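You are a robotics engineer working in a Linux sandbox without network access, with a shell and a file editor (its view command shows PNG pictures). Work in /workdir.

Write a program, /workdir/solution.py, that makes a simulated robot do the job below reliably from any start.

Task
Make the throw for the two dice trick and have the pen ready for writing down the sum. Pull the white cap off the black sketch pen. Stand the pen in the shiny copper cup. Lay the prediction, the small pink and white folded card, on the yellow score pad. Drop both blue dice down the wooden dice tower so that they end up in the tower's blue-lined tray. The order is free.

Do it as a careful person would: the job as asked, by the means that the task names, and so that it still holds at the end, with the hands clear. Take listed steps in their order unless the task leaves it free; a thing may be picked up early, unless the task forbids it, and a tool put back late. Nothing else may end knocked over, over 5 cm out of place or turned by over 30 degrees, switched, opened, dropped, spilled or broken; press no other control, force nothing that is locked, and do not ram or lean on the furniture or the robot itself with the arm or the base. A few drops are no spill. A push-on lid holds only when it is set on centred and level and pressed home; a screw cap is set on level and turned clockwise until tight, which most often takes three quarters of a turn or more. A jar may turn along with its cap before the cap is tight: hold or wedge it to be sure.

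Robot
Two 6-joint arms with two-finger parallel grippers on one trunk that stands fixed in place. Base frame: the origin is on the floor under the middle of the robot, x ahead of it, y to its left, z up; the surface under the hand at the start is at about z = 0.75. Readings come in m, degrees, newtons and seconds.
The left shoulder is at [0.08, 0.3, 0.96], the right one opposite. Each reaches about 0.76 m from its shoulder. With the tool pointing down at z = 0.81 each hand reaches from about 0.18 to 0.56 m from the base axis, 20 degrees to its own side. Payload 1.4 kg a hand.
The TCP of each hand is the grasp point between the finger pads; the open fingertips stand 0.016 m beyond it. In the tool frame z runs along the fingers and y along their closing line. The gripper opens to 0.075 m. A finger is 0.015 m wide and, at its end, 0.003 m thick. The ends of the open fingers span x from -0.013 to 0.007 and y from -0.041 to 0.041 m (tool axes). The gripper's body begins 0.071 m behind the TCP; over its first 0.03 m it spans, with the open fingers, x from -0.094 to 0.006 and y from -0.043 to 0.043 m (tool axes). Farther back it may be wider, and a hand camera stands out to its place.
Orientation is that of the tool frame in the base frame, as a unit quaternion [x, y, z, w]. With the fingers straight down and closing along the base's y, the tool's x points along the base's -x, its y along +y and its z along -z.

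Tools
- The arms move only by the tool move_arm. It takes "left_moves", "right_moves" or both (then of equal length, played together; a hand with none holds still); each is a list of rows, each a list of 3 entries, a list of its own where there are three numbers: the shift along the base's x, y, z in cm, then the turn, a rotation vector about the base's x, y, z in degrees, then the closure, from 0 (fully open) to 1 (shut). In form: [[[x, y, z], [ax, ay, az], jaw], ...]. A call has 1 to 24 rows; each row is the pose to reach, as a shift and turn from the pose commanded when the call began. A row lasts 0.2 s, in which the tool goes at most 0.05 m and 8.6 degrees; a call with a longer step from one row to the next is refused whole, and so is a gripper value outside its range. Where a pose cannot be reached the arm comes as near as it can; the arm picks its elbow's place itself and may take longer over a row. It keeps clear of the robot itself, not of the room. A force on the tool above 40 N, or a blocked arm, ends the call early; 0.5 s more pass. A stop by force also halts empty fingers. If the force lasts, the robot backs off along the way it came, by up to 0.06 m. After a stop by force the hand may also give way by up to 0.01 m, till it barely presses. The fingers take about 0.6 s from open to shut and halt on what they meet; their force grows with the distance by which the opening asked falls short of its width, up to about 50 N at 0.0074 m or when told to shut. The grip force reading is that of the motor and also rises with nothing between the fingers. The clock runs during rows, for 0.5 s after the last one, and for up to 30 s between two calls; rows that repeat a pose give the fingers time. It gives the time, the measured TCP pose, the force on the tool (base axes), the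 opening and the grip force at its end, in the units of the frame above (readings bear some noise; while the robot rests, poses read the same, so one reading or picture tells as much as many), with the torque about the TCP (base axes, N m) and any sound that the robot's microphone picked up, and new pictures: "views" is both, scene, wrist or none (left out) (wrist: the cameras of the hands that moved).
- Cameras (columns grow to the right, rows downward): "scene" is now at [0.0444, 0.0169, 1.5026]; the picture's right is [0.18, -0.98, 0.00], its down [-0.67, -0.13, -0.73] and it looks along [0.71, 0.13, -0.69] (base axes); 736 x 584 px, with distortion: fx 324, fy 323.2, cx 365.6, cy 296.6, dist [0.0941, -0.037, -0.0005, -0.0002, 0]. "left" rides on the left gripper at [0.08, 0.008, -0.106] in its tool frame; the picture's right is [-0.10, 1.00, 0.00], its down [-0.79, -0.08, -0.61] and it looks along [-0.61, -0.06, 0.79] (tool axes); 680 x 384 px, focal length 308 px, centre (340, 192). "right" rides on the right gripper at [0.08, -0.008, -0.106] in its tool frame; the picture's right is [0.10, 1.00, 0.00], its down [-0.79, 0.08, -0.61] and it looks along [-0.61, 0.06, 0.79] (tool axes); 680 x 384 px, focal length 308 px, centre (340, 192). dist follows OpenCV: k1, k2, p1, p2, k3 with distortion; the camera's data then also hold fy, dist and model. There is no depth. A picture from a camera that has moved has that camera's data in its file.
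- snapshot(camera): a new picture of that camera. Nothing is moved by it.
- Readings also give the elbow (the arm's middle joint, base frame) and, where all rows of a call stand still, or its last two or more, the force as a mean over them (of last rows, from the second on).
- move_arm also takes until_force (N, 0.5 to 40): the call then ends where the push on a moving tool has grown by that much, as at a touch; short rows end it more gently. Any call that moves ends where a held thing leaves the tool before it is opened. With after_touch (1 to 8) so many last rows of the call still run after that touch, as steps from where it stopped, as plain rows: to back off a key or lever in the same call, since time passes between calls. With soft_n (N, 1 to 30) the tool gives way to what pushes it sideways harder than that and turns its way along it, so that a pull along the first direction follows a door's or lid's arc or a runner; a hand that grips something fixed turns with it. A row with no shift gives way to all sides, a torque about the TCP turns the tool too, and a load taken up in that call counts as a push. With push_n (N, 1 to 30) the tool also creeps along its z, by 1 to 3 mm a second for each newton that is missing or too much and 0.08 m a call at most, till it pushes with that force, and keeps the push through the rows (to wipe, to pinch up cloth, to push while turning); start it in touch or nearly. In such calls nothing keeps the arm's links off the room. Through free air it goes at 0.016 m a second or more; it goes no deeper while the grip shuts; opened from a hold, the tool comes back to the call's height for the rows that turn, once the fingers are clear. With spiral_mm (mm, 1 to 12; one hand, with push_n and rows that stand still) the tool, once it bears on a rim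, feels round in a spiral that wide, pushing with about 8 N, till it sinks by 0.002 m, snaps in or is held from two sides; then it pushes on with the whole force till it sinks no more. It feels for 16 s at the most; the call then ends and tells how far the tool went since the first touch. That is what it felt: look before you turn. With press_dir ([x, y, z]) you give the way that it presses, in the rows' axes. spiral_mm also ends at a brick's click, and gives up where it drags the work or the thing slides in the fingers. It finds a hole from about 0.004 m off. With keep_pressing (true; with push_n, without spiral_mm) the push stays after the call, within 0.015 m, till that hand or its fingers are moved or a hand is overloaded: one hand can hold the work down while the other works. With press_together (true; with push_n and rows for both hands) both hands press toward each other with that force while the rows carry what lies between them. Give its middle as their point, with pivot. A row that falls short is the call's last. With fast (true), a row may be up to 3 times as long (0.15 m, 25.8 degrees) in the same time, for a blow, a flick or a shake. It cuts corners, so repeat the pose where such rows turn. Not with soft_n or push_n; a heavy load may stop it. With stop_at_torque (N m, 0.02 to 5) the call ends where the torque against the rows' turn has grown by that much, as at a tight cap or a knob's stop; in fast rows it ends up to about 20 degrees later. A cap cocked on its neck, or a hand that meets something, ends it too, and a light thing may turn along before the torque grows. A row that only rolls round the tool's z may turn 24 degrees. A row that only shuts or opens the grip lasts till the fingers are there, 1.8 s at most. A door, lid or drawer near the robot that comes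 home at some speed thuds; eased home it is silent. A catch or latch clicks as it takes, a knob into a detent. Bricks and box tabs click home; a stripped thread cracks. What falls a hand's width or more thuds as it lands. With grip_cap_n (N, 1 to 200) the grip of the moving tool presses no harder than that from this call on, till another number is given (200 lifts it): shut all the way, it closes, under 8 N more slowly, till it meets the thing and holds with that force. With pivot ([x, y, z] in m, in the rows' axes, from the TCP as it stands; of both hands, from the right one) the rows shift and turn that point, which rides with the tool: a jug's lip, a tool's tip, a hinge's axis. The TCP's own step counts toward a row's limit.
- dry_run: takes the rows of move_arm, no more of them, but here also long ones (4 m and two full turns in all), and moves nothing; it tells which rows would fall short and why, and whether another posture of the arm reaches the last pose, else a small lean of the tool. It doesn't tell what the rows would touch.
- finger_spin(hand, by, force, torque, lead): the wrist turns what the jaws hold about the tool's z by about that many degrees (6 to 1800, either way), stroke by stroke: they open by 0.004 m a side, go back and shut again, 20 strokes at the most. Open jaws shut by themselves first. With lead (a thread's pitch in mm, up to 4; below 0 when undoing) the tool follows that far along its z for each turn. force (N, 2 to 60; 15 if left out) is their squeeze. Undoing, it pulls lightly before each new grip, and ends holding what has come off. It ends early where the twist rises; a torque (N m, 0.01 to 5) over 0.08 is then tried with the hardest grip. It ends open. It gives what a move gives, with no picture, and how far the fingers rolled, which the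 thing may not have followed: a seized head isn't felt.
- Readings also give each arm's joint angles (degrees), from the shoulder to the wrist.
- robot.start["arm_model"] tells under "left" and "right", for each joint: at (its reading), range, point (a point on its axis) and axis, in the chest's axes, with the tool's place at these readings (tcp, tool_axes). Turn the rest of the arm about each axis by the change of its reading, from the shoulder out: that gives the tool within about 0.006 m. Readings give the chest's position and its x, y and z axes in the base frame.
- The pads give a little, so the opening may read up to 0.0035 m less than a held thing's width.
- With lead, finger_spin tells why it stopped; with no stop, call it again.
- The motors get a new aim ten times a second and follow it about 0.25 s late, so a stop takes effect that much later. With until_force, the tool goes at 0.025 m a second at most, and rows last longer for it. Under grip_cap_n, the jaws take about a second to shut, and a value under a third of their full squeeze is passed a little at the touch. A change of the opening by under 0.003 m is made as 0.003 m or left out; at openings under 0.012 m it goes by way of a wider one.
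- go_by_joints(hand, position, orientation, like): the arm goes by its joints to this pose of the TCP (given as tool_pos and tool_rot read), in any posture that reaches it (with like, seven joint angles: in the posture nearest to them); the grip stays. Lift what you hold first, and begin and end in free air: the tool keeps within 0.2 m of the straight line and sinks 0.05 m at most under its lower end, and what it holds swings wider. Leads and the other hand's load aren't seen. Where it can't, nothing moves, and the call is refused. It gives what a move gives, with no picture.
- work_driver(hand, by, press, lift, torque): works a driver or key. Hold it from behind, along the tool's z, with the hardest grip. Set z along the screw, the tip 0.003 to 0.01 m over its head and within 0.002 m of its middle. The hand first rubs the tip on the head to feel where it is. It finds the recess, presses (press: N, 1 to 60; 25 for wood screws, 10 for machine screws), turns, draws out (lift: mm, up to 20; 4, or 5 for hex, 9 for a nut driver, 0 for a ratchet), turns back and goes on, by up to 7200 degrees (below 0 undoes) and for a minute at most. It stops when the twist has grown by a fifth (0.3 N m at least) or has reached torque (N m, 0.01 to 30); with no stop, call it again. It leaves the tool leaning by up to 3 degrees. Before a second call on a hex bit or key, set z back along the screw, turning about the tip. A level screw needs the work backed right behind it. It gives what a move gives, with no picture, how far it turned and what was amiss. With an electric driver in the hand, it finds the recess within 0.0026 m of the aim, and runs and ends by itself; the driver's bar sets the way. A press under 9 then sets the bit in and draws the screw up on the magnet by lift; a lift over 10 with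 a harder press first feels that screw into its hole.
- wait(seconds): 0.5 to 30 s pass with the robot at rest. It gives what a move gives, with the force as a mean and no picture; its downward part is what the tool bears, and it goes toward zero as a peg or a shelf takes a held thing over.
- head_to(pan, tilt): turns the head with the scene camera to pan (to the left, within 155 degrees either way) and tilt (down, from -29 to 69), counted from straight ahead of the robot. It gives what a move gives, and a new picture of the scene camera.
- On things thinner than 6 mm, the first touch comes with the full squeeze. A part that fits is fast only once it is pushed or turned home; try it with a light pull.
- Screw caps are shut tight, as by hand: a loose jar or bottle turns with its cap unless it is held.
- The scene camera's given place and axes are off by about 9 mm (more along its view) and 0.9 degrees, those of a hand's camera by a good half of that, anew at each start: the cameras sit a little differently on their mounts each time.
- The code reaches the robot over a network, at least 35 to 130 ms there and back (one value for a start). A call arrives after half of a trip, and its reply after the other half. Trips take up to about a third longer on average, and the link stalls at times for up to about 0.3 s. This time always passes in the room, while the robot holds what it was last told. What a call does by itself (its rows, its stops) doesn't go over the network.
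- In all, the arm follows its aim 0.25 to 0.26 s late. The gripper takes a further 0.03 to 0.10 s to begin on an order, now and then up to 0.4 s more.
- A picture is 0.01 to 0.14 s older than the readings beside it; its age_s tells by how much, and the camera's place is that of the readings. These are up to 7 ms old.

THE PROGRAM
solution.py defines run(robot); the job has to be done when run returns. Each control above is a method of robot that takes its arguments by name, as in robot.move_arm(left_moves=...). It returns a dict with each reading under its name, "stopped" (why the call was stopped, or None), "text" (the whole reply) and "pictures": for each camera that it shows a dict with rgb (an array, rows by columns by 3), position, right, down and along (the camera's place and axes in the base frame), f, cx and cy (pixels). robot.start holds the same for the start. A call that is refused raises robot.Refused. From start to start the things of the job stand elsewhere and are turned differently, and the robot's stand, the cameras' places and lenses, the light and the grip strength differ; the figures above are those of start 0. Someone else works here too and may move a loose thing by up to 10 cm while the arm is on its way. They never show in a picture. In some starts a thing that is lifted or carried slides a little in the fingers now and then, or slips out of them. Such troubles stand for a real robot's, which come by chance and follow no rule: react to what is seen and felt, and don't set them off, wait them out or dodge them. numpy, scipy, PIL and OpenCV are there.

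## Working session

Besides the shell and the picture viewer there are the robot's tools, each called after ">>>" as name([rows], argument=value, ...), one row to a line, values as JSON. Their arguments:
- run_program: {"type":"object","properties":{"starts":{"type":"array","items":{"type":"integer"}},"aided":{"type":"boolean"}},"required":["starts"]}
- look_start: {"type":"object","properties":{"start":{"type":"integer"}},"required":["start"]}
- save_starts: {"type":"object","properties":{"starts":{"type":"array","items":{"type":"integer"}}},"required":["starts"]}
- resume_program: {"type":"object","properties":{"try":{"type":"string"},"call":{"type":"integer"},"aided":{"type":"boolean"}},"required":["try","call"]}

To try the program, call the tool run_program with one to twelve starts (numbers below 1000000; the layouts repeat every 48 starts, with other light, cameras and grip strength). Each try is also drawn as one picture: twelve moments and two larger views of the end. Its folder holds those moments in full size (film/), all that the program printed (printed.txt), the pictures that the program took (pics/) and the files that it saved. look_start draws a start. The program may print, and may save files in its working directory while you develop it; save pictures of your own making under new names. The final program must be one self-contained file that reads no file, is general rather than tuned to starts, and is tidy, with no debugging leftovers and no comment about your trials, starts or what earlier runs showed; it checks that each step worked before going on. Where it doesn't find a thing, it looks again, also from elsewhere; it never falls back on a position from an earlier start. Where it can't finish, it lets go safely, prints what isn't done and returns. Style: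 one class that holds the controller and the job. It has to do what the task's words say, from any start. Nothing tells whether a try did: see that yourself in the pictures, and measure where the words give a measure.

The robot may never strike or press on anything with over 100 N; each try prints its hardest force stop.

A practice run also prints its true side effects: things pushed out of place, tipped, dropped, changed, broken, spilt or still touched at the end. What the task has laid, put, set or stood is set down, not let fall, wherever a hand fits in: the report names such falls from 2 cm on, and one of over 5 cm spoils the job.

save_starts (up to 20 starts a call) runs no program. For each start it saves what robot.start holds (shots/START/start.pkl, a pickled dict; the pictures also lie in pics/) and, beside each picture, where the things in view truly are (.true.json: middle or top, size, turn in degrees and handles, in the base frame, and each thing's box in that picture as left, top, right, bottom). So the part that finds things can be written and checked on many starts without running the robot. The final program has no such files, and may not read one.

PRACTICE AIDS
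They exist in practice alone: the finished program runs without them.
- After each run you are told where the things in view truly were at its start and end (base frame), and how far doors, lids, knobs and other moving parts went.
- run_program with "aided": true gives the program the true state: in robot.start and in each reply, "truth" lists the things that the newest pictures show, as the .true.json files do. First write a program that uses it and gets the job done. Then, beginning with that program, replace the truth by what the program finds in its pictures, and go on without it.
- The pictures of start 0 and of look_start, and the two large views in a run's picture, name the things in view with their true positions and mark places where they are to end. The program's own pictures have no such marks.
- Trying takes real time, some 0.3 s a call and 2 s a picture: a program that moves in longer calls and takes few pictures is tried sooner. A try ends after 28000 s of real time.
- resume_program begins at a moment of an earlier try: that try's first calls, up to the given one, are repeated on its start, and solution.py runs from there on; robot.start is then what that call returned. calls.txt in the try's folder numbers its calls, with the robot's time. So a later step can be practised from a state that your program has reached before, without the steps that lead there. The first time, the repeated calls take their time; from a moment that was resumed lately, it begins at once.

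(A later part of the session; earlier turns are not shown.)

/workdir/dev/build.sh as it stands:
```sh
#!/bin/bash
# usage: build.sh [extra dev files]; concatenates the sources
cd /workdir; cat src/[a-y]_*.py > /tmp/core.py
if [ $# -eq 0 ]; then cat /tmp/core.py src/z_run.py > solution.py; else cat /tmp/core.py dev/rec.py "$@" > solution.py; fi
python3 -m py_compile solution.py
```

```bash
cd /workdir; cat src/e_core.py src/f_motion.py
```

```text
class DiceTrick:
    """Controls the robot and does the job."""

    def __init__(self, robot):
        self.robot = robot
        self.reading = robot.start
        self.random = np.random.default_rng(0)
        self.errors = np.zeros(len(ERROR_SIZE))
        self.certainty = np.diag(1 / ERROR_SIZE)
        self.play = {hand: np.zeros(6) for hand in HANDS}
        self.aim = {hand: self.read_joints(hand) for hand in HANDS}
        self.closure = {hand: 0.0 for hand in HANDS}
        self.given_mount = {hand: self.read_mount(hand) for hand in HANDS}
        self.given_head = self.backdrop = self.table = None
        self.table_top = self.work_area = self.room = self.clutter = None
        self.places, self.held = {}, {}
        self.doubts = []
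        self.capped = True
        self.delivered = Counter()
        self.parts = {"both dice down the tower, into its tray": (self.dice_are_thrown, self.throw_die),
                      "the card on the pad": (self.card_is_laid, self.lay_card),
                      "the cap off the pen and the pen in the cup": (self.pen_is_stood, self.stand_pen)}
        self.part, self.done = None, {}
        self.setbacks, self.past_setbacks = 0, Counter()

    # ------------------------------------------------------------------------ calibration

    def read_joints(self, hand):
        return np.delete(np.array(self.reading[hand + "_joint angles"], float), 2)

    def read_mount(self, hand):
        picture = self.reading["pictures"][hand]
        axes = Rotation.from_quat(self.reading[hand + "_tool_rot"]).as_matrix()
        return ((np.array(picture["position"]) - self.reading[hand + "_tool_pos"]) @ axes,
                np.array([picture["right"], picture["down"], picture["along"]]) @ axes)

    def opening(self, hand):
        return self.reading[hand + "_width"]

    def holds(self, hand):
        return self.opening(hand) > 0.002

    def offsets(self, hand, joints):
        return joint_errors(self.errors[ERROR_PART[hand]], gravity_torques(hand, joints)) + self.play[hand]

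    def joints(self, hand):
        read = self.read_joints(hand)
        return read + self.offsets(hand, read)

    def pose(self, hand):
        return forward(hand, self.joints(hand))

    def mount(self, hand):
        """Place and axes of a hand's camera in the tool frame."""
        errors, (at, axes) = self.errors[ERROR_PART[hand]], self.given_mount[hand]
        return at + errors[15:] @ axes, axes @ rot_vector(errors[12:15]).T

    def camera(self, name):
        """Place and axes of a camera in the base frame."""
        if name == "scene":
            errors, (at, axes) = self.errors[ERROR_PART[name]], self.given_head
            return {"at": at + errors[3:] @ axes, "axes": axes @ rot_vector(errors[:3]).T}
        (position, tool), (at, axes) = self.pose(name), self.mount(name)
        return {"at": position + tool @ at, "axes": axes @ tool.T}

    def refine(self, hand, misfit):
        """Fits the errors, and the present play of one arm, to a measurement and to all earlier ones.

        Returns the square root of the errors' information matrix with the measurement in it.
        """
        before, sizes = self.errors.copy(), np.r_[JOINT_PLAY, ERROR_SIZE]

        def residuals(values):
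            self.play[hand], self.errors = np.split(values * sizes, [6])
            play = np.sign(values[:6]) * np.sqrt(4 * np.log1p(values[:6] ** 2 / 4))
            return np.r_[play, self.certainty @ (self.errors - before), misfit()]

        fit = least_squares(residuals, np.r_[np.zeros(6), before] / sizes, method="lm", xtol=1e-4, ftol=1e-4)
        residuals(fit.x)
        return np.linalg.qr(fit.jac / sizes, mode="r")[6:, 6:]

    def calibrate_mount(self, hand, views):
        """Measures the camera's place on the hand from pictures of the open fingers."""
        given, axes = self.given_mount[hand][0], self.mount(hand)[1]
        shift, quality = camera_shift(views, (given, axes))
        if quality > 0.45:
            seen, noise = axes @ (given + shift), [0.0004, 0.0004, 0.0015]
            self.certainty = self.refine(hand, lambda: (self.mount(hand)[1] @ self.mount(hand)[0] - seen) / noise)

    def register(self, hand, view):
        """Refines the calibration by laying a hand's picture of the table over the head's."""
        before = self.errors.copy()
        for reach, tolerance in ((32, 4.0), (6, 1.2)):
            view.update(self.camera(hand))
            self.backdrop.update(self.camera("scene"))
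            seen, known = agreeing_matches(*match_patches(table_pattern(view, 0.42), table_pattern(self.backdrop), reach),
                                           tolerance)
            self.errors = before
            if not len(seen):
                continue
            lines = {hand: (seen - view["at"]) @ view["axes"].T,
                     "scene": (known - self.backdrop["at"]) @ self.backdrop["axes"].T}
            noise = np.sqrt(len(seen) / 10) * (0.0007 + 0.004 * np.linalg.norm(seen - view["at"], axis=1))[:, None]

            def misfit():
                ends = [onto_level(camera["at"], lines[name] @ camera["axes"], TABLE)
                        for name in lines for camera in [self.camera(name)]]
                return ((ends[0] - ends[1])[:, :2] / noise).ravel()

            certainty = self.refine(hand, misfit)
        if len(seen) and length(np.r_[self.certainty @ (self.errors - before), self.play[hand] / JOINT_PLAY]) < 7:
            self.certainty = certainty
        else:
            self.errors, self.play[hand] = before, np.zeros(6)
        view.update(self.camera(hand))

    def prepare(self):
        """Clears the head's sight of the table and calibrates the cameras and arms against one another."""
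        for hand in HANDS:
            self.drive(hand, [solve(hand, np.array([0.27, 0.3 * SIDE[hand], 0.93]), tool_axes(0)), PARKED])
        self.reading = self.robot.head_to(pan=0, tilt=55)
        self.backdrop = make_view(self.reading["pictures"]["scene"], 2)
        self.given_head = self.backdrop["at"], self.backdrop["axes"]
        self.table = table_points(self.backdrop)
        parked, self.reading = self.reading, self.robot.start
        views = {hand: [self.hand_view(hand)] for hand in HANDS}
        self.reading = parked
        self.survey()
        for hand in HANDS:
            for point in ((0.45, 0.0), (0.65, 0.12 * SIDE[hand])):
                if self.go_to_see(hand, lying(point, 0)[0]):
                    views[hand].append(self.look(hand))
            self.calibrate_mount(hand, views[hand])
        self.backdrop.update(self.camera("scene"))
        self.table = table_points(self.backdrop)

    # ------------------------------------------------------------------------ seeing

    def mask_robot(self, view, own=None):
        """Leaves only that part of a view valid which shows the table, or things in front of it."""
        view["valid"] = paint(np.zeros_like(view["valid"]), view, [self.table], 1)
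        for hand in HANDS:
            fingers = [placed(self.pose(hand), solid) for solid in finger_solids(self.opening(hand))]
            paint(view["valid"], view, fingers + ([] if hand == own else arm_solids(hand, self.joints(hand))), 0, 5)
        return view

    def hand_view(self, hand, calibrate=True):
        """The latest picture of a hand's camera, with its true pose."""
        view = self.mask_robot({**make_view(self.reading["pictures"][hand]), **self.camera(hand)}, hand)
        if calibrate:
            self.register(hand, view)
        return self.mask_robot(view, hand)

    def look(self, hand, calibrate=True):
        self.send(hand, [self.aim[hand]] * 2, views="wrist")
        return self.hand_view(hand, calibrate)

    def look_ahead(self):
        picture = self.robot.snapshot(camera="scene")["pictures"]["scene"]
        return self.mask_robot({**make_view(picture, 2), **self.camera("scene")})

    def in_hand(self, hand):
        return chain(self.pose(hand), undo(self.held[hand][1]))

    def without_others(self, name, views):
        """The views with every other known thing blanked out; the pad only where it could be mistaken for this one."""
        things = {**self.places, **{held[0]: self.in_hand(hand) for hand, held in self.held.items()}}
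        spared = (name, "pad") if kind_of(name).shade in ("blue", "pale", "copper", "wood") else (name,)
        solids = [solid for other, place in things.items() if other not in spared for solid in body_of(other, place)]
        return [{**view, "valid": paint(view["valid"].copy(), view, solids, 0, 5)} for view in views]

    def note(self, name, place):
        """Keeps a thing's place; what the head saw there is no unknown clutter."""
        self.places[name] = place
        self.backdrop.update(self.camera("scene"))
        shadow = paint(np.zeros_like(self.backdrop["valid"]), self.backdrop, body_of(name, place), 1, 16)
        self.clutter &= to_map(self.backdrop, shadow) == 0

    def locate(self, name, views, turns=(0,)):
        """Finds a thing in views, near its last place and `turns` from it if it has one; tells whether it did."""
        views, last = self.without_others(name, views), self.places.get(name)
        region = self.table_top if name in DICE else self.work_area
        if last is None:
            fits = find(name, views, region, 4)
        else:
            middle = middle_of(name, last)
            fits = [(quality - 0.1, place) for quality, place in find(name, views, region & (map_range(middle) < 0.15), 2)]
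            fits.append(fit_place(name, views, middle, heading_of(last[1][:, 0]) + np.array(turns)))
        fits = [(quality - 0.08 * sum(kind is kind_of(name) and length(point - middle_of(name, place)) < 0.03
                                      for kind, point in self.doubts), place) for quality, place in fits]
        quality, place = max(fits, key=first, default=(0, None))
        if quality <= kind_of(name).least:
            return False
        if self.is_on_pad(name, place):
            place = fit_place(name, views, middle_of(name, place), [heading_of(place[1][:, 0])], TABLE + PAD_HEIGHT)[1]
        self.note(name, place)
        return True

    def is_on_pad(self, name, place):
        if name in ("tower", "pad") or "pad" not in self.places:
            return False
        return bool((np.abs(placed(undo(self.places["pad"]), middle_of(name, place))[:2]) < PAD.max(axis=0)[:2]).all())

    def touching(self, name, place):
        """What the hand may come close to when it takes a thing."""
        return [name, "pad"] if self.is_on_pad(name, place) else [name]

    def survey(self):
        """Finds all things afresh with the arms out of the way; what the head can't see keeps its place."""
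        for hand in HANDS:
            self.park(hand)
        view, known, self.places = self.look_ahead(), self.places, {}
        bare, seen = to_map(view, bare_table(view)) > 0.5, to_map(view, view["valid"]) > 0.5
        taken = cv2.morphologyEx(np.uint8(seen & ~bare), cv2.MORPH_OPEN, np.ones((3, 3))) > 0
        self.room = map_distance(taken | ~seen)
        self.table_top = map_distance(~seen) > 0.012
        self.work_area = (map_distance(~seen) > 0.02) & (map_range(np.array([0.35, 0.0])) < 0.57)
        self.clutter = cv2.morphologyEx(cv2.morphologyEx(np.uint8(taken), cv2.MORPH_CLOSE, np.ones((9, 9))),
                                        cv2.MORPH_OPEN, np.ones((7, 7))) > 0
        for name in ("tower", "cup", "pad", *DICE, *(["pen"] if self.capped else ["barrel", "cap"]), "card"):
            if not self.locate(name, [view]) and name in known:
                is_double = name in DICE and any(length(known[name][0] - place[0]) < 0.03 for place in self.places.values())
                if not is_double and share_seen(name, known[name], self.without_others(name, [view])) < 0.6:
                    self.note(name, known[name])
        return view

    def go_to_see(self, hand, point):
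        """Brings a hand's camera to where it has a clear sight of a point, if there is such a place."""
        solids = [solid for solid in self.obstacles() if solid_distance(solid, point[None])[0] > 0]
        options = []
        for swing, tilt, distance in product(range(-75, 76, 25), (-15, 0, 15, 30), (0.26, 0.32, 0.4)):
            heading = bearing_from(hand, point) + swing
            axes = tool_axes(heading, tilt)
            camera = point - distance * axes @ SIGHT
            position = camera - axes @ self.mount(hand)[0]
            hidden = any(solid_distance(solid, np.linspace(point, camera, 12)[1:]).min() < 0.012 for solid in solids)
            if position[2] > TABLE + CUP_HEIGHT + 0.03:
                glare = max(np.sin(np.radians(heading)), 0) * (tilt + 25) / 30
                options.append((8 * distance + abs(tilt) / 30 + abs(swing) / 90 + glare + 3 * hidden, (position, axes)))
        pose = self.easiest(hand, options, self.clearance_test(hand, spare=0.02), 0.0)[1]
        if pose is not None:
            self.travel(hand, pose)
        return pose is not None

    def watch(self, hand, name, calibrate=True, turns=(0,)):
        """Looks with a hand and the head; renews the place of a thing and of any other that has been moved.

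        Returns the views if the thing was made out; raises where it is plainly gone.
        """
        views = [self.look(hand, calibrate), self.look_ahead()]

        def is_faint(other, sharpness):
            place, clear = self.places[other], self.without_others(other, views)
            return share_seen(other, place, clear) > 0.5 and likeness(other, place, clear, sharpness) < 0.3

        for other in list(self.places):
            if other != name and is_faint(other, 2):
                self.locate(other, views)
        if self.locate(name, views, turns):
            return views
        if is_faint(name, 0):
            self.doubt(name)
        return []

    def doubt(self, name):
        self.doubts.append((kind_of(name), middle_of(name, self.places.pop(name))))
        raise RuntimeError(f"the {name} is not where it was seen")

    def has_stayed(self, hand, name):
        """A last look from close by: tells whether a thing is still where the hand is going for it."""
        before = self.places[name]
        self.watch(hand, name, calibrate=False)
        after = self.places[name]
        turn = wrap(heading_of(after[1][:, 0]) - heading_of(before[1][:, 0]), 180) if name in ("card", "pen", "barrel") else 0
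        stayed = length(middle_of(name, after) - middle_of(name, before)) < (0.015 if name != "tower" else 0.02) and abs(turn) < 25
        if stayed:
            self.places[name] = before
        return stayed

    def need(self, *names):
        """Searches with the hands' cameras for things that the head doesn't find."""
        spots = [np.array([x, y, TABLE]) for y in (0.36, 0.1, -0.16, -0.42) for x in ((0.42, 0.66) if y in (0.36, -0.16) else (0.68, 0.42))]
        spots = [point for kind, point in self.doubts[-1:]] + spots
        for spot in spots:
            missing, hand = [name for name in names if name not in self.places], nearer_hand(spot)
            if not missing:
                return
            if self.go_to_see(hand, spot):
                view = self.look(hand)
                for name in missing:
                    self.locate(name, [view])
        for name in names:
            if name not in self.places:
                self.setbacks += MOST_SETBACKS // 2
                raise RuntimeError(f"the {name} is nowhere to be seen")

    # ------------------------------------------------------------------------ motion

    def obstacles(self, without=()):
        solids = [solid for name, place in self.places.items() if name not in without for solid in bounds(name, place)]
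        if "cup" in self.places and self.delivered["cup"] and "left" not in self.held:
            solids.append((placed(self.places["cup"], 0.1 * UP), np.eye(3), 0.02 * UP, 0.055))
        return solids

    def clearance_test(self, hand, opening=None, load=None, without=(), low=False, partner=False, spare=0.0):
        """A function of the joint angles that tells how far the arm and its load are from everything else.

        With `low` the fingertips and the load may touch the table; `spare` is taken off the distance.
        """
        if load is None:
            load = load_spheres(*self.held[hand]) if hand in self.held else NO_LOAD
        on_hand = np.vstack([hand_spheres(self.opening(hand) if opening is None else opening, self.mount(hand)), load])
        allowed = 0.03 * low * ((np.hypot(on_hand[:, 0], on_hand[:, 2]) < 0.016) | (on_hand[:, 3] < 0.0015))
        solids, clutter = self.obstacles(without) + TRUNK, map_distance(self.clutter)
        other = HANDS[hand == "left"]
        beside = arm_spheres(other, self.joints(other), hand_spheres(self.opening(other), self.mount(other)))

        def clearance(joints):
            spheres = arm_spheres(hand, joints, on_hand)
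            centres, heights = spheres[:, :3], spheres[:, 2] - TABLE
            gaps = [solid_distance(solid, centres) - MARGIN for solid in solids]
            gaps.append(np.hypot(clutter[map_cells(centres)], np.maximum(heights - CLUTTER_HEIGHT, 0)))
            gaps.append(heights + np.pad(allowed, (0, len(spheres) - len(allowed))))
            if partner:
                gaps.append((cdist(centres, beside[:, :3]) - beside[:, 3]).min(axis=1))
            return float((np.min(gaps, axis=0) - spheres[:, 3]).min()) - spare

        return clearance

    def easiest(self, hand, options, clearance, rise=HOVER):
        """Of (cost, pose) options, the one that the hand takes most easily from above, with its cost."""
        best = np.inf, None
        varied = [(cost + self.random.uniform(0, 0.4 * self.setbacks), pose) for cost, pose in options]
        for cost, pose in sorted(varied, key=first):
            if cost < best[0]:
                best = min(best, (cost + hardship(hand, pose, clearance, rise), pose), key=first)
        return best

    def route(self, hand, goal, growth):
        """Joint waypoints from here to a goal that keep clear of everything, or None.

        Near its ends the route may be as tight as they are; from there the gap has to widen at a rate of `growth`.
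        """
        start, clearance = self.joints(hand), self.clearance_test(hand, partner=True)
        ends = [(forward(hand, joints), clearance(joints)) for joints in (start, goal)]

        def is_free(joints):
            position = forward(hand, joints)[0]
            need = min(gap - 0.003 + growth * length(position - pose[0]) for pose, gap in ends)
            return clearance(joints) > min(need, 0.03)

        nodes = [start, goal]
        for ((position, axes), _), rise, back in product(ends, (0.04, 0.1), (0.0, 0.05, 0.12)):
            nodes.append(solve(hand, position + rise * UP - back * axes[:, 2], axes))
        for extra in (0, 40, 150):
            for _ in range(extra):
                bearing, out, height, tilt, roll = self.random.uniform([-80, 0.2, 0.9, 0, -90], [50, 0.55, 1.15, 80, 90])
                bearing *= -SIDE[hand]
                position = np.r_[(arm_base(hand) + out * rot_z(bearing)[:, 0])[:2], height]
                nodes.append(solve(hand, position, tool_axes(bearing, tilt, roll * (1 - tilt / 90))))
            nodes = nodes[:2] + [joints for joints in nodes[2:] if joints is not None and is_free(joints)]
            costs, checked = cdist(nodes * JOINT_SWEEP, nodes * JOINT_SWEEP) + 0.02, set()
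            while np.isfinite((search := dijkstra(costs, indices=1, return_predecessors=True))[0][0]):
                order = [0]
                while order[-1] != 1:
                    order.append(search[1][order[-1]])
                for i, j in zip(order, order[1:]):
                    if (i, j) not in checked:
                        steps = np.linspace(nodes[i], nodes[j], int(costs[i, j] / 0.012) + 2)[1:-1]
                        if not all(map(is_free, self.random.permutation(steps))):
                            costs[i, j] = costs[j, i] = 0
                            break
                        checked.add((i, j))
                else:
                    return [nodes[i] for i in order[1:]]
        return None

    def send(self, hand, aims, **options):
        """One call of the robot, with a row for each set of joint aims."""
        position, axes = forward(hand, self.aim[hand])
        rows = [[(100 * (to - position)).tolist(), turn_between(axes, turned).tolist(), self.closure[hand]]
                for to, turned in (forward(hand, aim) for aim in aims)]
        self.reading = self.robot.move_arm(**{hand + "_moves": rows}, **options)
        self.aim[hand] = self.read_joints(hand) if self.reading["stopped"] else aims[-1]
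        return self.reading["stopped"]

    def drive(self, hand, waypoints, pace=1.0, **options):
        """Follows true joint waypoints, with a lead against friction; returns why it was stopped, if it was."""
        path, aims, way = [self.read_joints(hand)], [self.aim[hand]], np.zeros(6)
        for joints in waypoints:
            joints = joints - self.offsets(hand, joints)
            count = int(np.abs(joints - path[-1]).max() / 1.5) + 1
            moving = np.abs(joints - path[-1]) > 0.04
            way = np.where(moving, np.sign(joints - path[-1]), way)
            lead = np.where(moving, way * JOINT_FRICTION, aims[-1] - path[-1])
            path += list(np.linspace(path[-1], joints, count + 1)[1:])
            aims += [joints + lead for joints in path[-count:]]
        poses = [forward(hand, aim) for aim in aims]
        efforts = np.cumsum([0] + [max(length(b[0] - a[0]) / 0.04, length(turn_between(a[1], b[1])) / 7.5,
                                       np.abs(step).max() / 7.0, 1e-6) / pace
                                   for a, b, step in zip(poses, poses[1:], np.diff(aims, axis=0))])
        left = np.r_[0, 0.02, 0.1, 0.35, np.arange(0.9, efforts[-1])]
        stations = efforts[-1] - left[left < efforts[-1]][::-1]
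        rows = np.stack([np.interp(stations, efforts, column) for column in np.transpose(aims)], axis=1)
        for part in np.array_split(rows, (len(rows) + 23) // 24):
            if stopped := self.send(hand, part, **options):
                return stopped
        return None

    def follow(self, hand, waypoints, pace=1.0):
        if stopped := self.drive(hand, waypoints, pace):
            raise RuntimeError(f"the {hand} arm was stopped: {stopped}")

    def glide(self, hand, pose, pace=0.5, settle=False):
        """Moves the TCP straight to a pose; with `settle`, corrects what friction leaves of the way."""
        position, axes = self.pose(hand)
        turn = turn_between(axes, pose[1])
        shares = np.linspace(0, 1, int(length(pose[0] - position) / 0.015) + 2)[1:]
        waypoints = [inverse(hand, position + share * (pose[0] - position), rot_vector(share * turn) @ axes) for share in shares]
        if any(joints is None for joints in waypoints):
            raise RuntimeError(f"the {hand} arm can't reach")
        self.follow(hand, waypoints, pace)
        for _ in range(2 * settle):
            if length(self.pose(hand)[0] - pose[0]) > 0.0018:
                self.follow(hand, waypoints[-1:], pace)

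    def cross(self, hand, goal):
        """Goes to joint angles by a free route."""
        waypoints = self.route(hand, goal, 0.25) or self.route(hand, goal, 0.05)
        if waypoints is None:
            raise RuntimeError(f"the {hand} arm finds no free way")
        self.play[hand] = np.zeros(6)
        self.follow(hand, waypoints)

    def park(self, hand):
        if np.abs(self.joints(hand) - PARKED).max() > 8:
            self.cross(hand, PARKED)

    def travel(self, hand, pose):
        """Goes to a pose of the TCP; the other arm makes room unless it holds something."""
        other = HANDS[hand == "left"]
        if other not in self.held:
            self.park(other)
        goal = solve(hand, *pose)
        if goal is None:
            raise RuntimeError(f"the {hand} arm can't reach")
        self.cross(hand, goal)

    def grip(self, hand, opening):
        """Opens or shuts the fingers and returns the opening that they reach."""
        self.closure[hand] = float(np.clip(1 - opening / FULL_OPENING, 0, 1))
        self.send(hand, [self.aim[hand]] * 2)
        return self.opening(hand)
```

```bash
cd /workdir; cat src/g_skills.py src/z_run.py
```

```text
    # ------------------------------------------------------------------------ picking and placing

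    def plan_pick(self, name, place, grasps, onward, hands=HANDS):
        """The hand and grasp that take a thing most easily and suit what follows, or None."""
        options, spare = [], -min(0.002 * self.setbacks, MARGIN)
        for hand in hands:
            clearance = self.clearance_test(hand, opening_for(name), NO_LOAD, self.touching(name, place), True, spare=spare)
            options += [(cost + self.random.uniform(0, 0.4 * self.setbacks) +
                         hardship(hand, chain(place, grasp), clearance, HOVER), hand, grasp) for cost, grasp in grasps]
        lowest, plan = np.inf, None
        for cost, hand, grasp in sorted(options, key=first):
            if cost < lowest and (total := cost + onward(hand, grasp)[0]) < lowest:
                lowest, plan = total, (hand, grasp)
        return plan

    def inspect(self, name):
        """Takes a close look at a thing and returns the views."""
        point = middle_of(name, self.places[name])
        for hand in sorted(HANDS, key=lambda hand: range_from(hand, point)):
            if self.go_to_see(hand, point):
                return self.watch(hand, name, turns=range(0, kind_of(name).period, 90)) or self.doubt(name)
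        return []

    def confirm(self, target, point, view, test):
        """Tells whether a test holds for the head's view or, failing that, for a close look at a point of a target."""
        if target not in self.places:
            return False
        if test(view):
            return True
        point = placed(self.places[target], point)
        hand = nearer_hand(point)
        if not self.go_to_see(hand, point):
            return False
        view = self.look(hand)
        self.locate(target, [view])
        return test(view)

    def close_on(self, hand, name, pose):
        """Comes down the last bit onto a pose, shuts the fingers and checks what they hold."""
        self.glide(hand, pose, 0.25)
        least, most = HELD_WIDTHS[name.split()[-1]]
        if not least <= self.grip(hand, 0.0) <= most:
            self.grip(hand, opening_for(name))
            self.glide(hand, raised(pose, HOVER))
            raise RuntimeError(f"the {hand} hand missed the {name}")

    def pick_up(self, name, grasps, hand, grasp):
        planned = chain(self.places[name], grasp)
        self.grip(hand, opening_for(name))
        self.travel(hand, raised(planned, HOVER))
        self.watch(hand, name)
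        poses = [(cost, chain(self.places[name], other)) for cost, other in grasps if abs(other[1][2, 2] - grasp[1][2, 2]) < 0.01]
        options = [(cost + turn / 15, pose) for cost, pose in poses
                   if (turn := length(turn_between(planned[1], pose[1]))) < 25 and length(pose[0] - planned[0]) < 0.025]
        clearance = self.clearance_test(hand, without=self.touching(name, self.places[name]), low=True, spare=-MARGIN)
        pose = self.easiest(hand, options, clearance, 0.03)[1]
        if pose is None:
            raise RuntimeError(f"the {name} has been moved")
        self.glide(hand, raised(pose, 0.04))
        self.glide(hand, raised(pose, 0.015), settle=True)
        if not self.has_stayed(hand, name):
            raise RuntimeError(f"the {name} has been moved")
        self.close_on(hand, name, pose)
        self.held[hand] = name, chain(undo(self.places.pop(name)), pose)
        self.glide(hand, raised(pose, HOVER))

    def check_hold(self, hand):
        """The name of what a hand holds; raises where it has slipped out."""
        if not self.holds(hand):
            raise RuntimeError(f"the {self.held[hand][0]} has slipped out of the {hand} hand")
        return self.held[hand][0]

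    def plan_put(self, hand, name, grasp, places, without=()):
        """Of (cost, place) options for a held thing, the easiest: its cost and the pose of the TCP."""
        clearance = self.clearance_test(hand, opening_for(name), load_spheres(name, grasp), [name, *without], low=True,
                                        partner=HANDS[hand == "left"] in self.held)
        return self.easiest(hand, [(cost, chain(place, grasp)) for cost, place in places], clearance)

    def release(self, hand, pose, rise=HOVER, opening=None):
        """Lowers the held thing till the TCP has a pose, lets go of it and backs off upward."""
        self.glide(hand, pose, 0.25)
        name = self.check_hold(hand)
        self.places[name] = self.in_hand(hand)
        del self.held[hand]
        self.grip(hand, opening or opening_for(name))
        self.glide(hand, raised(pose, rise))

    def free_places(self, name, near, headings):
        """Costs and places on the bare table for a thing, the nearer to a point the cheaper."""
        size = np.ptp(np.vstack(kind_of(name).body), axis=0).max() / 2
        spots = map_points(np.argwhere((self.room > size + 0.025)[::12, ::12]) * 12)
        spots = sorted(spots, key=lambda spot: length(spot[:2] - near[:2]))[:60]
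        return [(12 * length(spot[:2] - near[:2]) + ramp(self.room[map_cells(spot)][0], size + 0.07, size),
                 lying(spot - rot_z(heading) @ kind_of(name).mark.mean(axis=0), heading))
                for spot in spots for heading in headings]

    def set_down(self, hand, places):
        """Sets the held thing down at the easiest of (cost, place) options, as low as the hand can get."""
        poses = (self.plan_put(hand, *self.held[hand], [(cost, raised(place, rise)) for cost, place in places])[1]
                 for rise in (0.001, 0.004, 0.01, 0.018))
        pose = next((pose for pose in poses if pose is not None), None)
        if pose is None:
            raise RuntimeError(f"the {hand} hand finds no room for the {self.held[hand][0]}")
        self.travel(hand, raised(pose, HOVER))
        self.look(hand)
        self.glide(hand, raised(pose, 0.015), settle=True)
        self.release(hand, pose)

    def shift(self, name, grasps, headings, is_handy):
        """Moves a thing to a free place from where the job can be done with it."""
        places = []
        for cost, place in sorted(self.free_places(name, np.array([0.4, 0.0]), headings), key=first)[:150]:
            if len(places) < 12 and is_handy(place):
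                places.append((cost, place))
        plan = self.plan_pick(name, self.places[name], grasps, lambda hand, grasp: self.plan_put(hand, name, grasp, places))
        if plan is not None:
            self.pick_up(name, grasps, *plan)
            self.set_down(plan[0], places)
        return plan is not None

    def bring_to(self, hand, target, plan, rise=HOVER):
        """Carries the held thing over a target, which a look from there confirms; returns the pose to release it."""
        for _ in range(4):
            pose, before = plan()[1], middle_of(target, self.places[target])
            if pose is None:
                break
            self.travel(hand, raised(pose, rise))
            self.watch(hand, target)
            moved = middle_of(target, self.places[target]) - before
            if length(moved) < 0.015:
                pose = pose[0] + moved, pose[1]
                self.glide(hand, raised(pose, rise), settle=True)
                self.glide(hand, raised(pose, 0.012), settle=True)
                if self.has_stayed(hand, target):
                    return pose
                self.glide(hand, raised(pose, rise))
        raise RuntimeError(f"the {hand} hand can't get to the {target}")

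    # ------------------------------------------------------------------------ the dice

    def plan_drop(self, hand):
        """The die is let go as near over the top baffle's end as the hand gets, so that it comes out slowly."""
        options = []
        for fall, swing, tilt in product((0.036, 0.043, 0.055, 0.07), range(-40, 41, 10), range(20, 91, 5)):
            point = placed(self.places["tower"], BAFFLE_END + fall * UP)
            axes = tool_axes(bearing_from(hand, point) + swing, tilt)
            options.append((250 * (fall - 0.036) + abs(swing) / 40 + abs(tilt - 40) / 40, (point - axes @ PINCH, axes)))
        return self.easiest(hand, options, self.clearance_test(hand, DROP_OPENING, NO_LOAD, spare=0.003))

    def plan_rake(self, hand, name, stroke):
        top = placed(self.places[name], DIE * UP)
        clearance = self.clearance_test(hand, 0.0, without=[name], low=True)
        options = []
        for swing, tilt, roll in product(range(-50, 51, 10), range(47, 75, 3), (90, -90)):
            heading = bearing_from(hand, top) + swing
            axes = tool_axes(heading, tilt, roll)
            pose = top + rot_z(heading) @ RAKE_TIP - axes @ FINGERTIP.mean(axis=0), axes
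            options.append((tilt / 30 + abs(swing) / 20 + hardship(hand, drawn_back(pose, stroke), clearance, 0.04), pose))
        return self.easiest(hand, options, clearance, 0.03)

    def rake(self, name):
        """Draws a die that is out of reach nearer, with the shut fingers on its top."""
        top = placed(self.places[name], DIE * UP)
        _, pose, hand, stroke = min(((cost - 50 * stroke, pose, hand, stroke) for hand, stroke in product(HANDS, STROKES)
                                     for cost, pose in [self.plan_rake(hand, name, stroke)]), key=first)
        if pose is None:
            raise RuntimeError(f"no hand reaches the {name}")
        self.grip(hand, 0.0)
        self.travel(hand, raised(pose, 0.03))
        self.watch(hand, name)
        moved = placed(self.places[name], DIE * UP) - top
        if length(moved) > 0.015:
            raise RuntimeError(f"the {name} has been moved")
        start = pose[0] + moved, pose[1]
        end = drawn_back(start, stroke)
        self.glide(hand, raised(start, 0.018), settle=True)
        for station in (start, end, raised(end, 0.04)):
            self.glide(hand, station, 0.25)

    def throw_die(self):
        self.need("tower")
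        if not any(name in self.places for name in DICE):
            self.need(DICE[0])
        name = min((name for name in DICE if name in self.places), key=lambda name: self.places[name][0][0])
        self.inspect(name)
        drops = {hand: self.plan_drop(hand) for hand in HANDS}

        def plan(place):
            return self.plan_pick(name, place, DIE_GRASPS, lambda hand, _: drops[hand])

        if (found := plan(self.places[name])) is None:
            if not self.shift(name, DIE_GRASPS, range(0, 360, 30), plan):
                self.rake(name)
            return
        hand = found[0]
        self.pick_up(name, DIE_GRASPS, *found)
        self.release(hand, self.bring_to(hand, "tower", lambda: self.plan_drop(hand)), opening=DROP_OPENING)
        del self.places[name]
        self.delivered["tower"] += 1

    def count_dice(self, view):
        """How many dice a view shows in the tray."""
        tray = paint(np.zeros_like(view["valid"]), view, [placed(self.places["tower"], LINING)], 1, 6)
        view = {**view, "valid": view["valid"] * tray * (colour(view, "blue") > 0.5)}
        for count in range(len(DICE)):
            quality, place = max(find("throw", [view], self.work_area, 2), key=first, default=(0, None))
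            if quality < KINDS["throw"].least:
                return count
            paint(view["valid"], view, body_of("throw", place), 0, 3)
        return len(DICE)

    def dice_are_thrown(self, view):
        return (self.delivered["tower"] >= len(DICE) and not any(name in self.places for name in DICE) and
                self.confirm("tower", LINING.mean(axis=0), view, lambda view: self.count_dice(view) == len(DICE)))

    # ------------------------------------------------------------------------ the card

    def plan_laying(self, hand, grasp):
        pad = self.places["pad"][0]
        inward = rot_z(bearing_from(hand, pad))[:, 0]
        level = TABLE + PAD_HEIGHT + 0.002
        places = [(80 * short, lying(pad - short * inward, heading, level))
                  for short in (0.0, 0.01, 0.02) for heading in range(0, 360, 15)]
        return self.plan_put(hand, "card", grasp, places, ["pad"])

    def lay_card(self):
        self.need("pad", "card")
        self.inspect("card")

        def plan(place):
            return self.plan_pick("card", place, CARD_GRASPS, self.plan_laying)

        if (found := plan(self.places["card"])) is None:
            if not self.shift("card", CARD_GRASPS, range(0, 360, 45), plan):
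                raise RuntimeError("no hand can take the card")
            return
        hand = found[0]
        self.pick_up("card", CARD_GRASPS, *found)
        self.release(hand, self.bring_to(hand, "pad", lambda: self.plan_laying(hand, self.held[hand][1])))
        self.delivered["pad"] += 1

    def share_covered(self, view):
        """The share of the pad's middle that doesn't have the yellow of its paper."""
        middle = placed(self.places["pad"], block(np.array(PAD_HALF) - 0.014, PAD_HEIGHT, PAD_HEIGHT))
        middle = paint(np.zeros_like(view["valid"]), view, [middle], 1) * view["valid"] > 0
        if middle.sum() < 100:
            return 0.0
        yellow, light = (view["warm"] - view["red"])[middle], view["light"][middle]
        return float(((yellow < np.median(yellow) - 0.1) | ((yellow < 0.1) & (light < 0.88 * np.median(light)))).mean())

    def card_is_laid(self, view):
        return self.delivered["pad"] > 0 and self.confirm("pad", PAD_HEIGHT * UP, view, lambda view: self.share_covered(view) > 0.08)

    # ------------------------------------------------------------------------ the pen

    def plan_meeting(self, name, grasp):
        """Where the right hand best holds the pen out to the left one: the cost and the pose of its TCP."""
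        clearance = self.clearance_test("left", opening_for(name), NO_LOAD, [name])
        pulled = CAP_GRASP[0] + [PULLS[0], 0, 0], CAP_GRASP[1]
        options = []
        for x, y, height, heading in product((0.33, 0.37, 0.41), (-0.08, -0.03), (0.05, 0.085, 0.12), (90, 70, 110)):
            place = lying((x, y), heading, TABLE + height)
            cost = 20 * height + abs(heading - 90) / 40 + 10 * abs(x - 0.37) + ramp(self.room[map_cells(place[0])][0], 0.08, 0)
            cost += sum(hardship("left", chain(place, other), clearance, 0.04) for other in (pulled, TIP_GRASP))
            options.append((cost, chain(place, grasp)))
        return self.easiest("right", options, self.clearance_test("right", 0.01, load_spheres(name, grasp), [name]), 0.04)

    def take_from_right(self, name, grasp):
        """The left hand grips a part of the pen that the right one holds out."""
        self.grip("left", opening_for(name))
        self.travel("left", raised(chain(self.in_hand("right"), grasp), 0.04))
        self.look("left")
        pose = chain(self.in_hand("right"), grasp)
        self.glide("left", raised(pose, 0.015), settle=True)
        self.close_on("left", name, pose)
        return pose

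    def pull_cap(self, home):
        """The left hand pulls the cap off the pen in the right one and sets it down near a point."""
        position, axes = self.take_from_right("cap", CAP_GRASP)
        along = self.in_hand("right")[1][:, 0]

        def are_apart():
            return (self.pose("left")[0] - chain(self.in_hand("right"), CAP_GRASP)[0]) @ along > CAP_LENGTH + 0.01

        self.capped = False
        self.held = {"left": ("cap", chain(undo(CAP_SEAT), CAP_GRASP)), "right": ("barrel", self.held["right"][1])}
        for pull in PULLS:
            if all(map(self.holds, HANDS)) and not are_apart():
                with suppress(RuntimeError):
                    self.glide("left", (position + pull * along, axes), 0.2)
        if not self.holds("right"):
            self.held["left"] = "pen", CAP_GRASP
        elif not are_apart():
            del self.held["left"]
        if not (all(map(self.holds, HANDS)) and are_apart()):
            raise RuntimeError("the cap hasn't come off in the hand")
        self.set_down("left", self.free_places("cap", home, range(0, 360, 20)))

    def find_pen(self):
        """Takes a close look at the pen, sees whether it wears its cap and returns its name."""
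        name = "pen" if self.capped else "barrel"
        self.need("cup", name)
        views = self.inspect(name)
        if views and not self.capped:
            place = self.places[name]
            place = fit_place("pen", views, middle_of(name, place), heading_of(place[1][:, 0]) + np.array([0, 180]))[1]
            if likeness("cap", chain(place, CAP_SEAT), views) > 0.4:
                self.capped, name = True, "pen"
                self.places = {other: self.places[other] for other in self.places if other not in ("barrel", "cap")}
                self.note(name, place)
        return name

    def plan_standing(self, grasp):
        floor = placed(self.places["cup"], (CUP_FLOOR + 0.008) * UP)
        options = [(abs(lean) / 10, chain((floor - CAP_RADIUS * axes[:, 2], axes), grasp))
                   for heading, lean in product(range(0, 360, 20), (0, 8, -8)) for axes in [rot_z(heading) @ rot_y(lean - 90)]]
        return self.easiest("left", options, self.clearance_test("left", 0.02, NO_LOAD), CUP_HEIGHT + 0.015)

    def stand_pen(self):
        name = self.find_pen()
        home = placed(self.places[name], CAP_ON.mean(axis=0))

        def plan(place):
            return self.plan_pick(name, place, BUTT_GRASPS, lambda *_: (0.0, None), ["right"])

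        if (found := plan(self.places[name])) is None:
            if not self.shift(name, PEN_GRASPS, (90, 60), plan):
                raise RuntimeError("no hand can take the pen")
            return
        self.pick_up(name, BUTT_GRASPS, *found)
        pose = self.plan_meeting(*self.held["right"])[1]
        if pose is None:
            raise RuntimeError("the hands have no room to meet")
        self.travel("right", pose)
        self.look("right")
        if self.capped:
            self.pull_cap(home)
        self.take_from_right("barrel", TIP_GRASP)
        self.held = {"left": ("barrel", TIP_GRASP)}
        self.grip("right", opening_for("barrel"))
        position, axes = self.pose("right")
        self.glide("right", (position - 0.07 * self.in_hand("left")[1][:, 0] + 0.04 * UP, axes))
        rise = CUP_HEIGHT + 0.015
        self.release("left", self.bring_to("left", "cup", lambda: self.plan_standing(TIP_GRASP), rise), rise)
        del self.places["barrel"]
        self.delivered["cup"] += 1

    def standing_likeness(self, view):
        """How well a line, greyer than the copper or darker than the table, fits a pen that stands or leans in the cup."""
        cup = self.places["cup"]
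        rim = project(view, placed(cup, ring(CUP_RIM, CUP_HEIGHT))).astype(np.int32)
        valid = cv2.polylines(view["valid"].copy(), [rim], True, 0, 8)
        weights = np.dstack([valid, paint(0.5 * valid, view, body_of("cup", cup), 0, 3)])
        image = np.dstack([view["red"], np.log(view["light"])])

        def fit(heading, out, lean):
            along = (rot_z(heading) @ rot_y(lean))[:, 2]
            at_rim = placed(cup, CUP_HEIGHT * UP) + out * rot_z(heading)[:, 0]
            across = np.cross(along, at_rim - view["at"]) / length(at_rim - view["at"])
            if length(across) < 0.4:
                return 0.0
            line, aside = at_rim + np.outer(np.linspace(-0.05, 0.035, 24), along), 2.2 * PEN_RADIUS * across / length(across)
            middle, *sides = (sample(image, project(view, points)) for points in (line, line + aside, line - aside))
            depth = (np.minimum(*sides) - middle) * sample(weights, project(view, line))
            return float(ramp(depth.max(axis=1), 0.1, 0.25).mean())

        stances = [(0.002, 0), (0.006, 0), (0.012, 0)] + [(CUP_RIM - PEN_RADIUS, lean) for lean in (14, 24, 34)]
        rough = sorted(product(range(0, 360, 6), stances), key=lambda option: -fit(option[0], *option[1]))
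        return max(climb(lambda stance: fit(*stance), (heading, *stance), (3, 0.002, 3), 2)[0] for heading, stance in rough[:3])

    def pen_is_stood(self, view):
        return (self.delivered["cup"] > 0 and
                self.confirm("cup", CUP_HEIGHT * UP, view, lambda view: self.standing_likeness(view) > 0.5))

    # ------------------------------------------------------------------------ the job

    def clear_up(self):
        """Frees the hands from wherever a step was broken off, and sets down what they hold."""
        self.reading = self.robot.wait(seconds=1.0)
        self.held = {hand: held for hand, held in self.held.items() if self.holds(hand)}
        for hand in HANDS:
            if hand not in self.held and self.closure[hand] > 0.9:
                self.grip(hand, 0.04)
            pose = self.pose(hand)
            if pose[0][2] < TABLE + HOVER + 0.02 and solve(hand, *raised(pose, 0.04)) is not None:
                self.glide(hand, raised(pose, 0.04))
        for hand, (name, _) in list(self.held.items()):
            self.set_down(hand, self.free_places(name, np.array([0.42, 0.05 * SIDE[hand]]), range(0, 360, 30)))

    def attempt(self, action):
        """Tells whether an action ran to its end; where it didn't, says why."""
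        try:
            action()
        except (RuntimeError, self.robot.Refused) as trouble:
            print("Setback:", trouble)
            self.setbacks += 1
            return False
        return True

    def recover(self):
        if not any(self.attempt(self.clear_up) for _ in range(3)):
            for hand in list(self.held):
                del self.held[hand]
                self.grip(hand, FULL_OPENING)

    def advance(self):
        """Checks the parts of the job in turn and works on the first open one that isn't given up."""
        view = self.survey()
        for part, (is_done, step) in self.parts.items():
            self.part, self.setbacks = part, self.past_setbacks[part]
            self.done[part] = is_done(view)
            if not self.done[part] and self.setbacks < MOST_SETBACKS:
                return step()
        self.part = None

    def run(self):
        if not self.attempt(self.prepare):
            self.recover()
        for _ in range(MOST_STEPS):
            if not self.attempt(self.advance):
                self.recover()
            elif self.part is None:
                break
            self.past_setbacks[self.part] = self.setbacks
        for hand in HANDS:
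            self.attempt(lambda: self.park(hand))
        for part in self.parts:
            print("Done:" if self.done.get(part) else "NOT done:", part)


def run(robot):
    DiceTrick(robot).run()
```

```bash
cd /workdir; cp -r src /tmp/src_bak2; cat dev/ed.py; awk 'length>120{print FILENAME":"FNR": "length}' src/*.py; dev/build.sh; python3 - <<'E'
import ast,re,collections
s=open('/workdir/solution.py').read()
t=ast.parse(s)
names=set()
for n in t.body:
    if isinstance(n,ast.Assign):
        for x in ast.walk(n.targets[0]):
            if isinstance(x,ast.Name): names.add(x.id)
    elif isinstance(n,(ast.FunctionDef,ast.ClassDef)):
        names.add(n.name)
        if isinstance(n,ast.ClassDef):
            for m in n.body:
                if isinstance(m,ast.FunctionDef): names.add(m.name)
    elif isinstance(n,(ast.Import,ast.ImportFrom)):
        for a in n.names: names.add(a.asname or a.name)
for n in sorted(names):
    c=len(re.findall(r'\b'+n+r'\b',s))
    if c<2: print('unused',n)
for c in re.findall(r'"(\w+)": lambda',s):
    if s.count('"%s"'%c)<2: print('colour unused',c)
E
```

```text
def sub(f,a,b,n=1):
    s=open(f).read(); assert s.count(a)>=1,(f,a); open(f,'w').write(s.replace(a,b,n))
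def swap(f,a,b,new):
    s=open(f).read();i=s.index(a);j=s.index(b,i+1) if b else len(s);open(f,'w').write(s[:i]+new+s[j:])
A,B,C,D,E,F,G=['/workdir/src/'+x for x in 'a_head.py b_geom.py c_vision.py d_things.py e_core.py f_motion.py g_skills.py'.split()]
src/c_vision.py:170: 121
src/d_things.py:103: 123
src/d_things.py:105: 121
src/d_things.py:106: 121
src/d_things.py:107: 123
src/d_things.py:135: 125
src/d_things.py:176: 124
src/d_things.py:188: 125
src/d_things.py:199: 122
src/e_core.py:98: 122
src/e_core.py:189: 123
src/e_core.py:224: 124
src/e_core.py:276: 126
src/e_core.py:277: 131
src/e_core.py:284: 140
src/f_motion.py:62: 121
src/f_motion.py:124: 129
src/g_skills.py:8: 124
src/g_skills.py:53: 130
src/g_skills.py:116: 124
src/g_skills.py:159: 123
src/g_skills.py:165: 121
src/g_skills.py:253: 133
src/g_skills.py:264: 127
src/g_skills.py:267: 122
src/g_skills.py:318: 127
src/g_skills.py:351: 123
src/g_skills.py:364: 125
src/g_skills.py:371: 128
unused __init__
```

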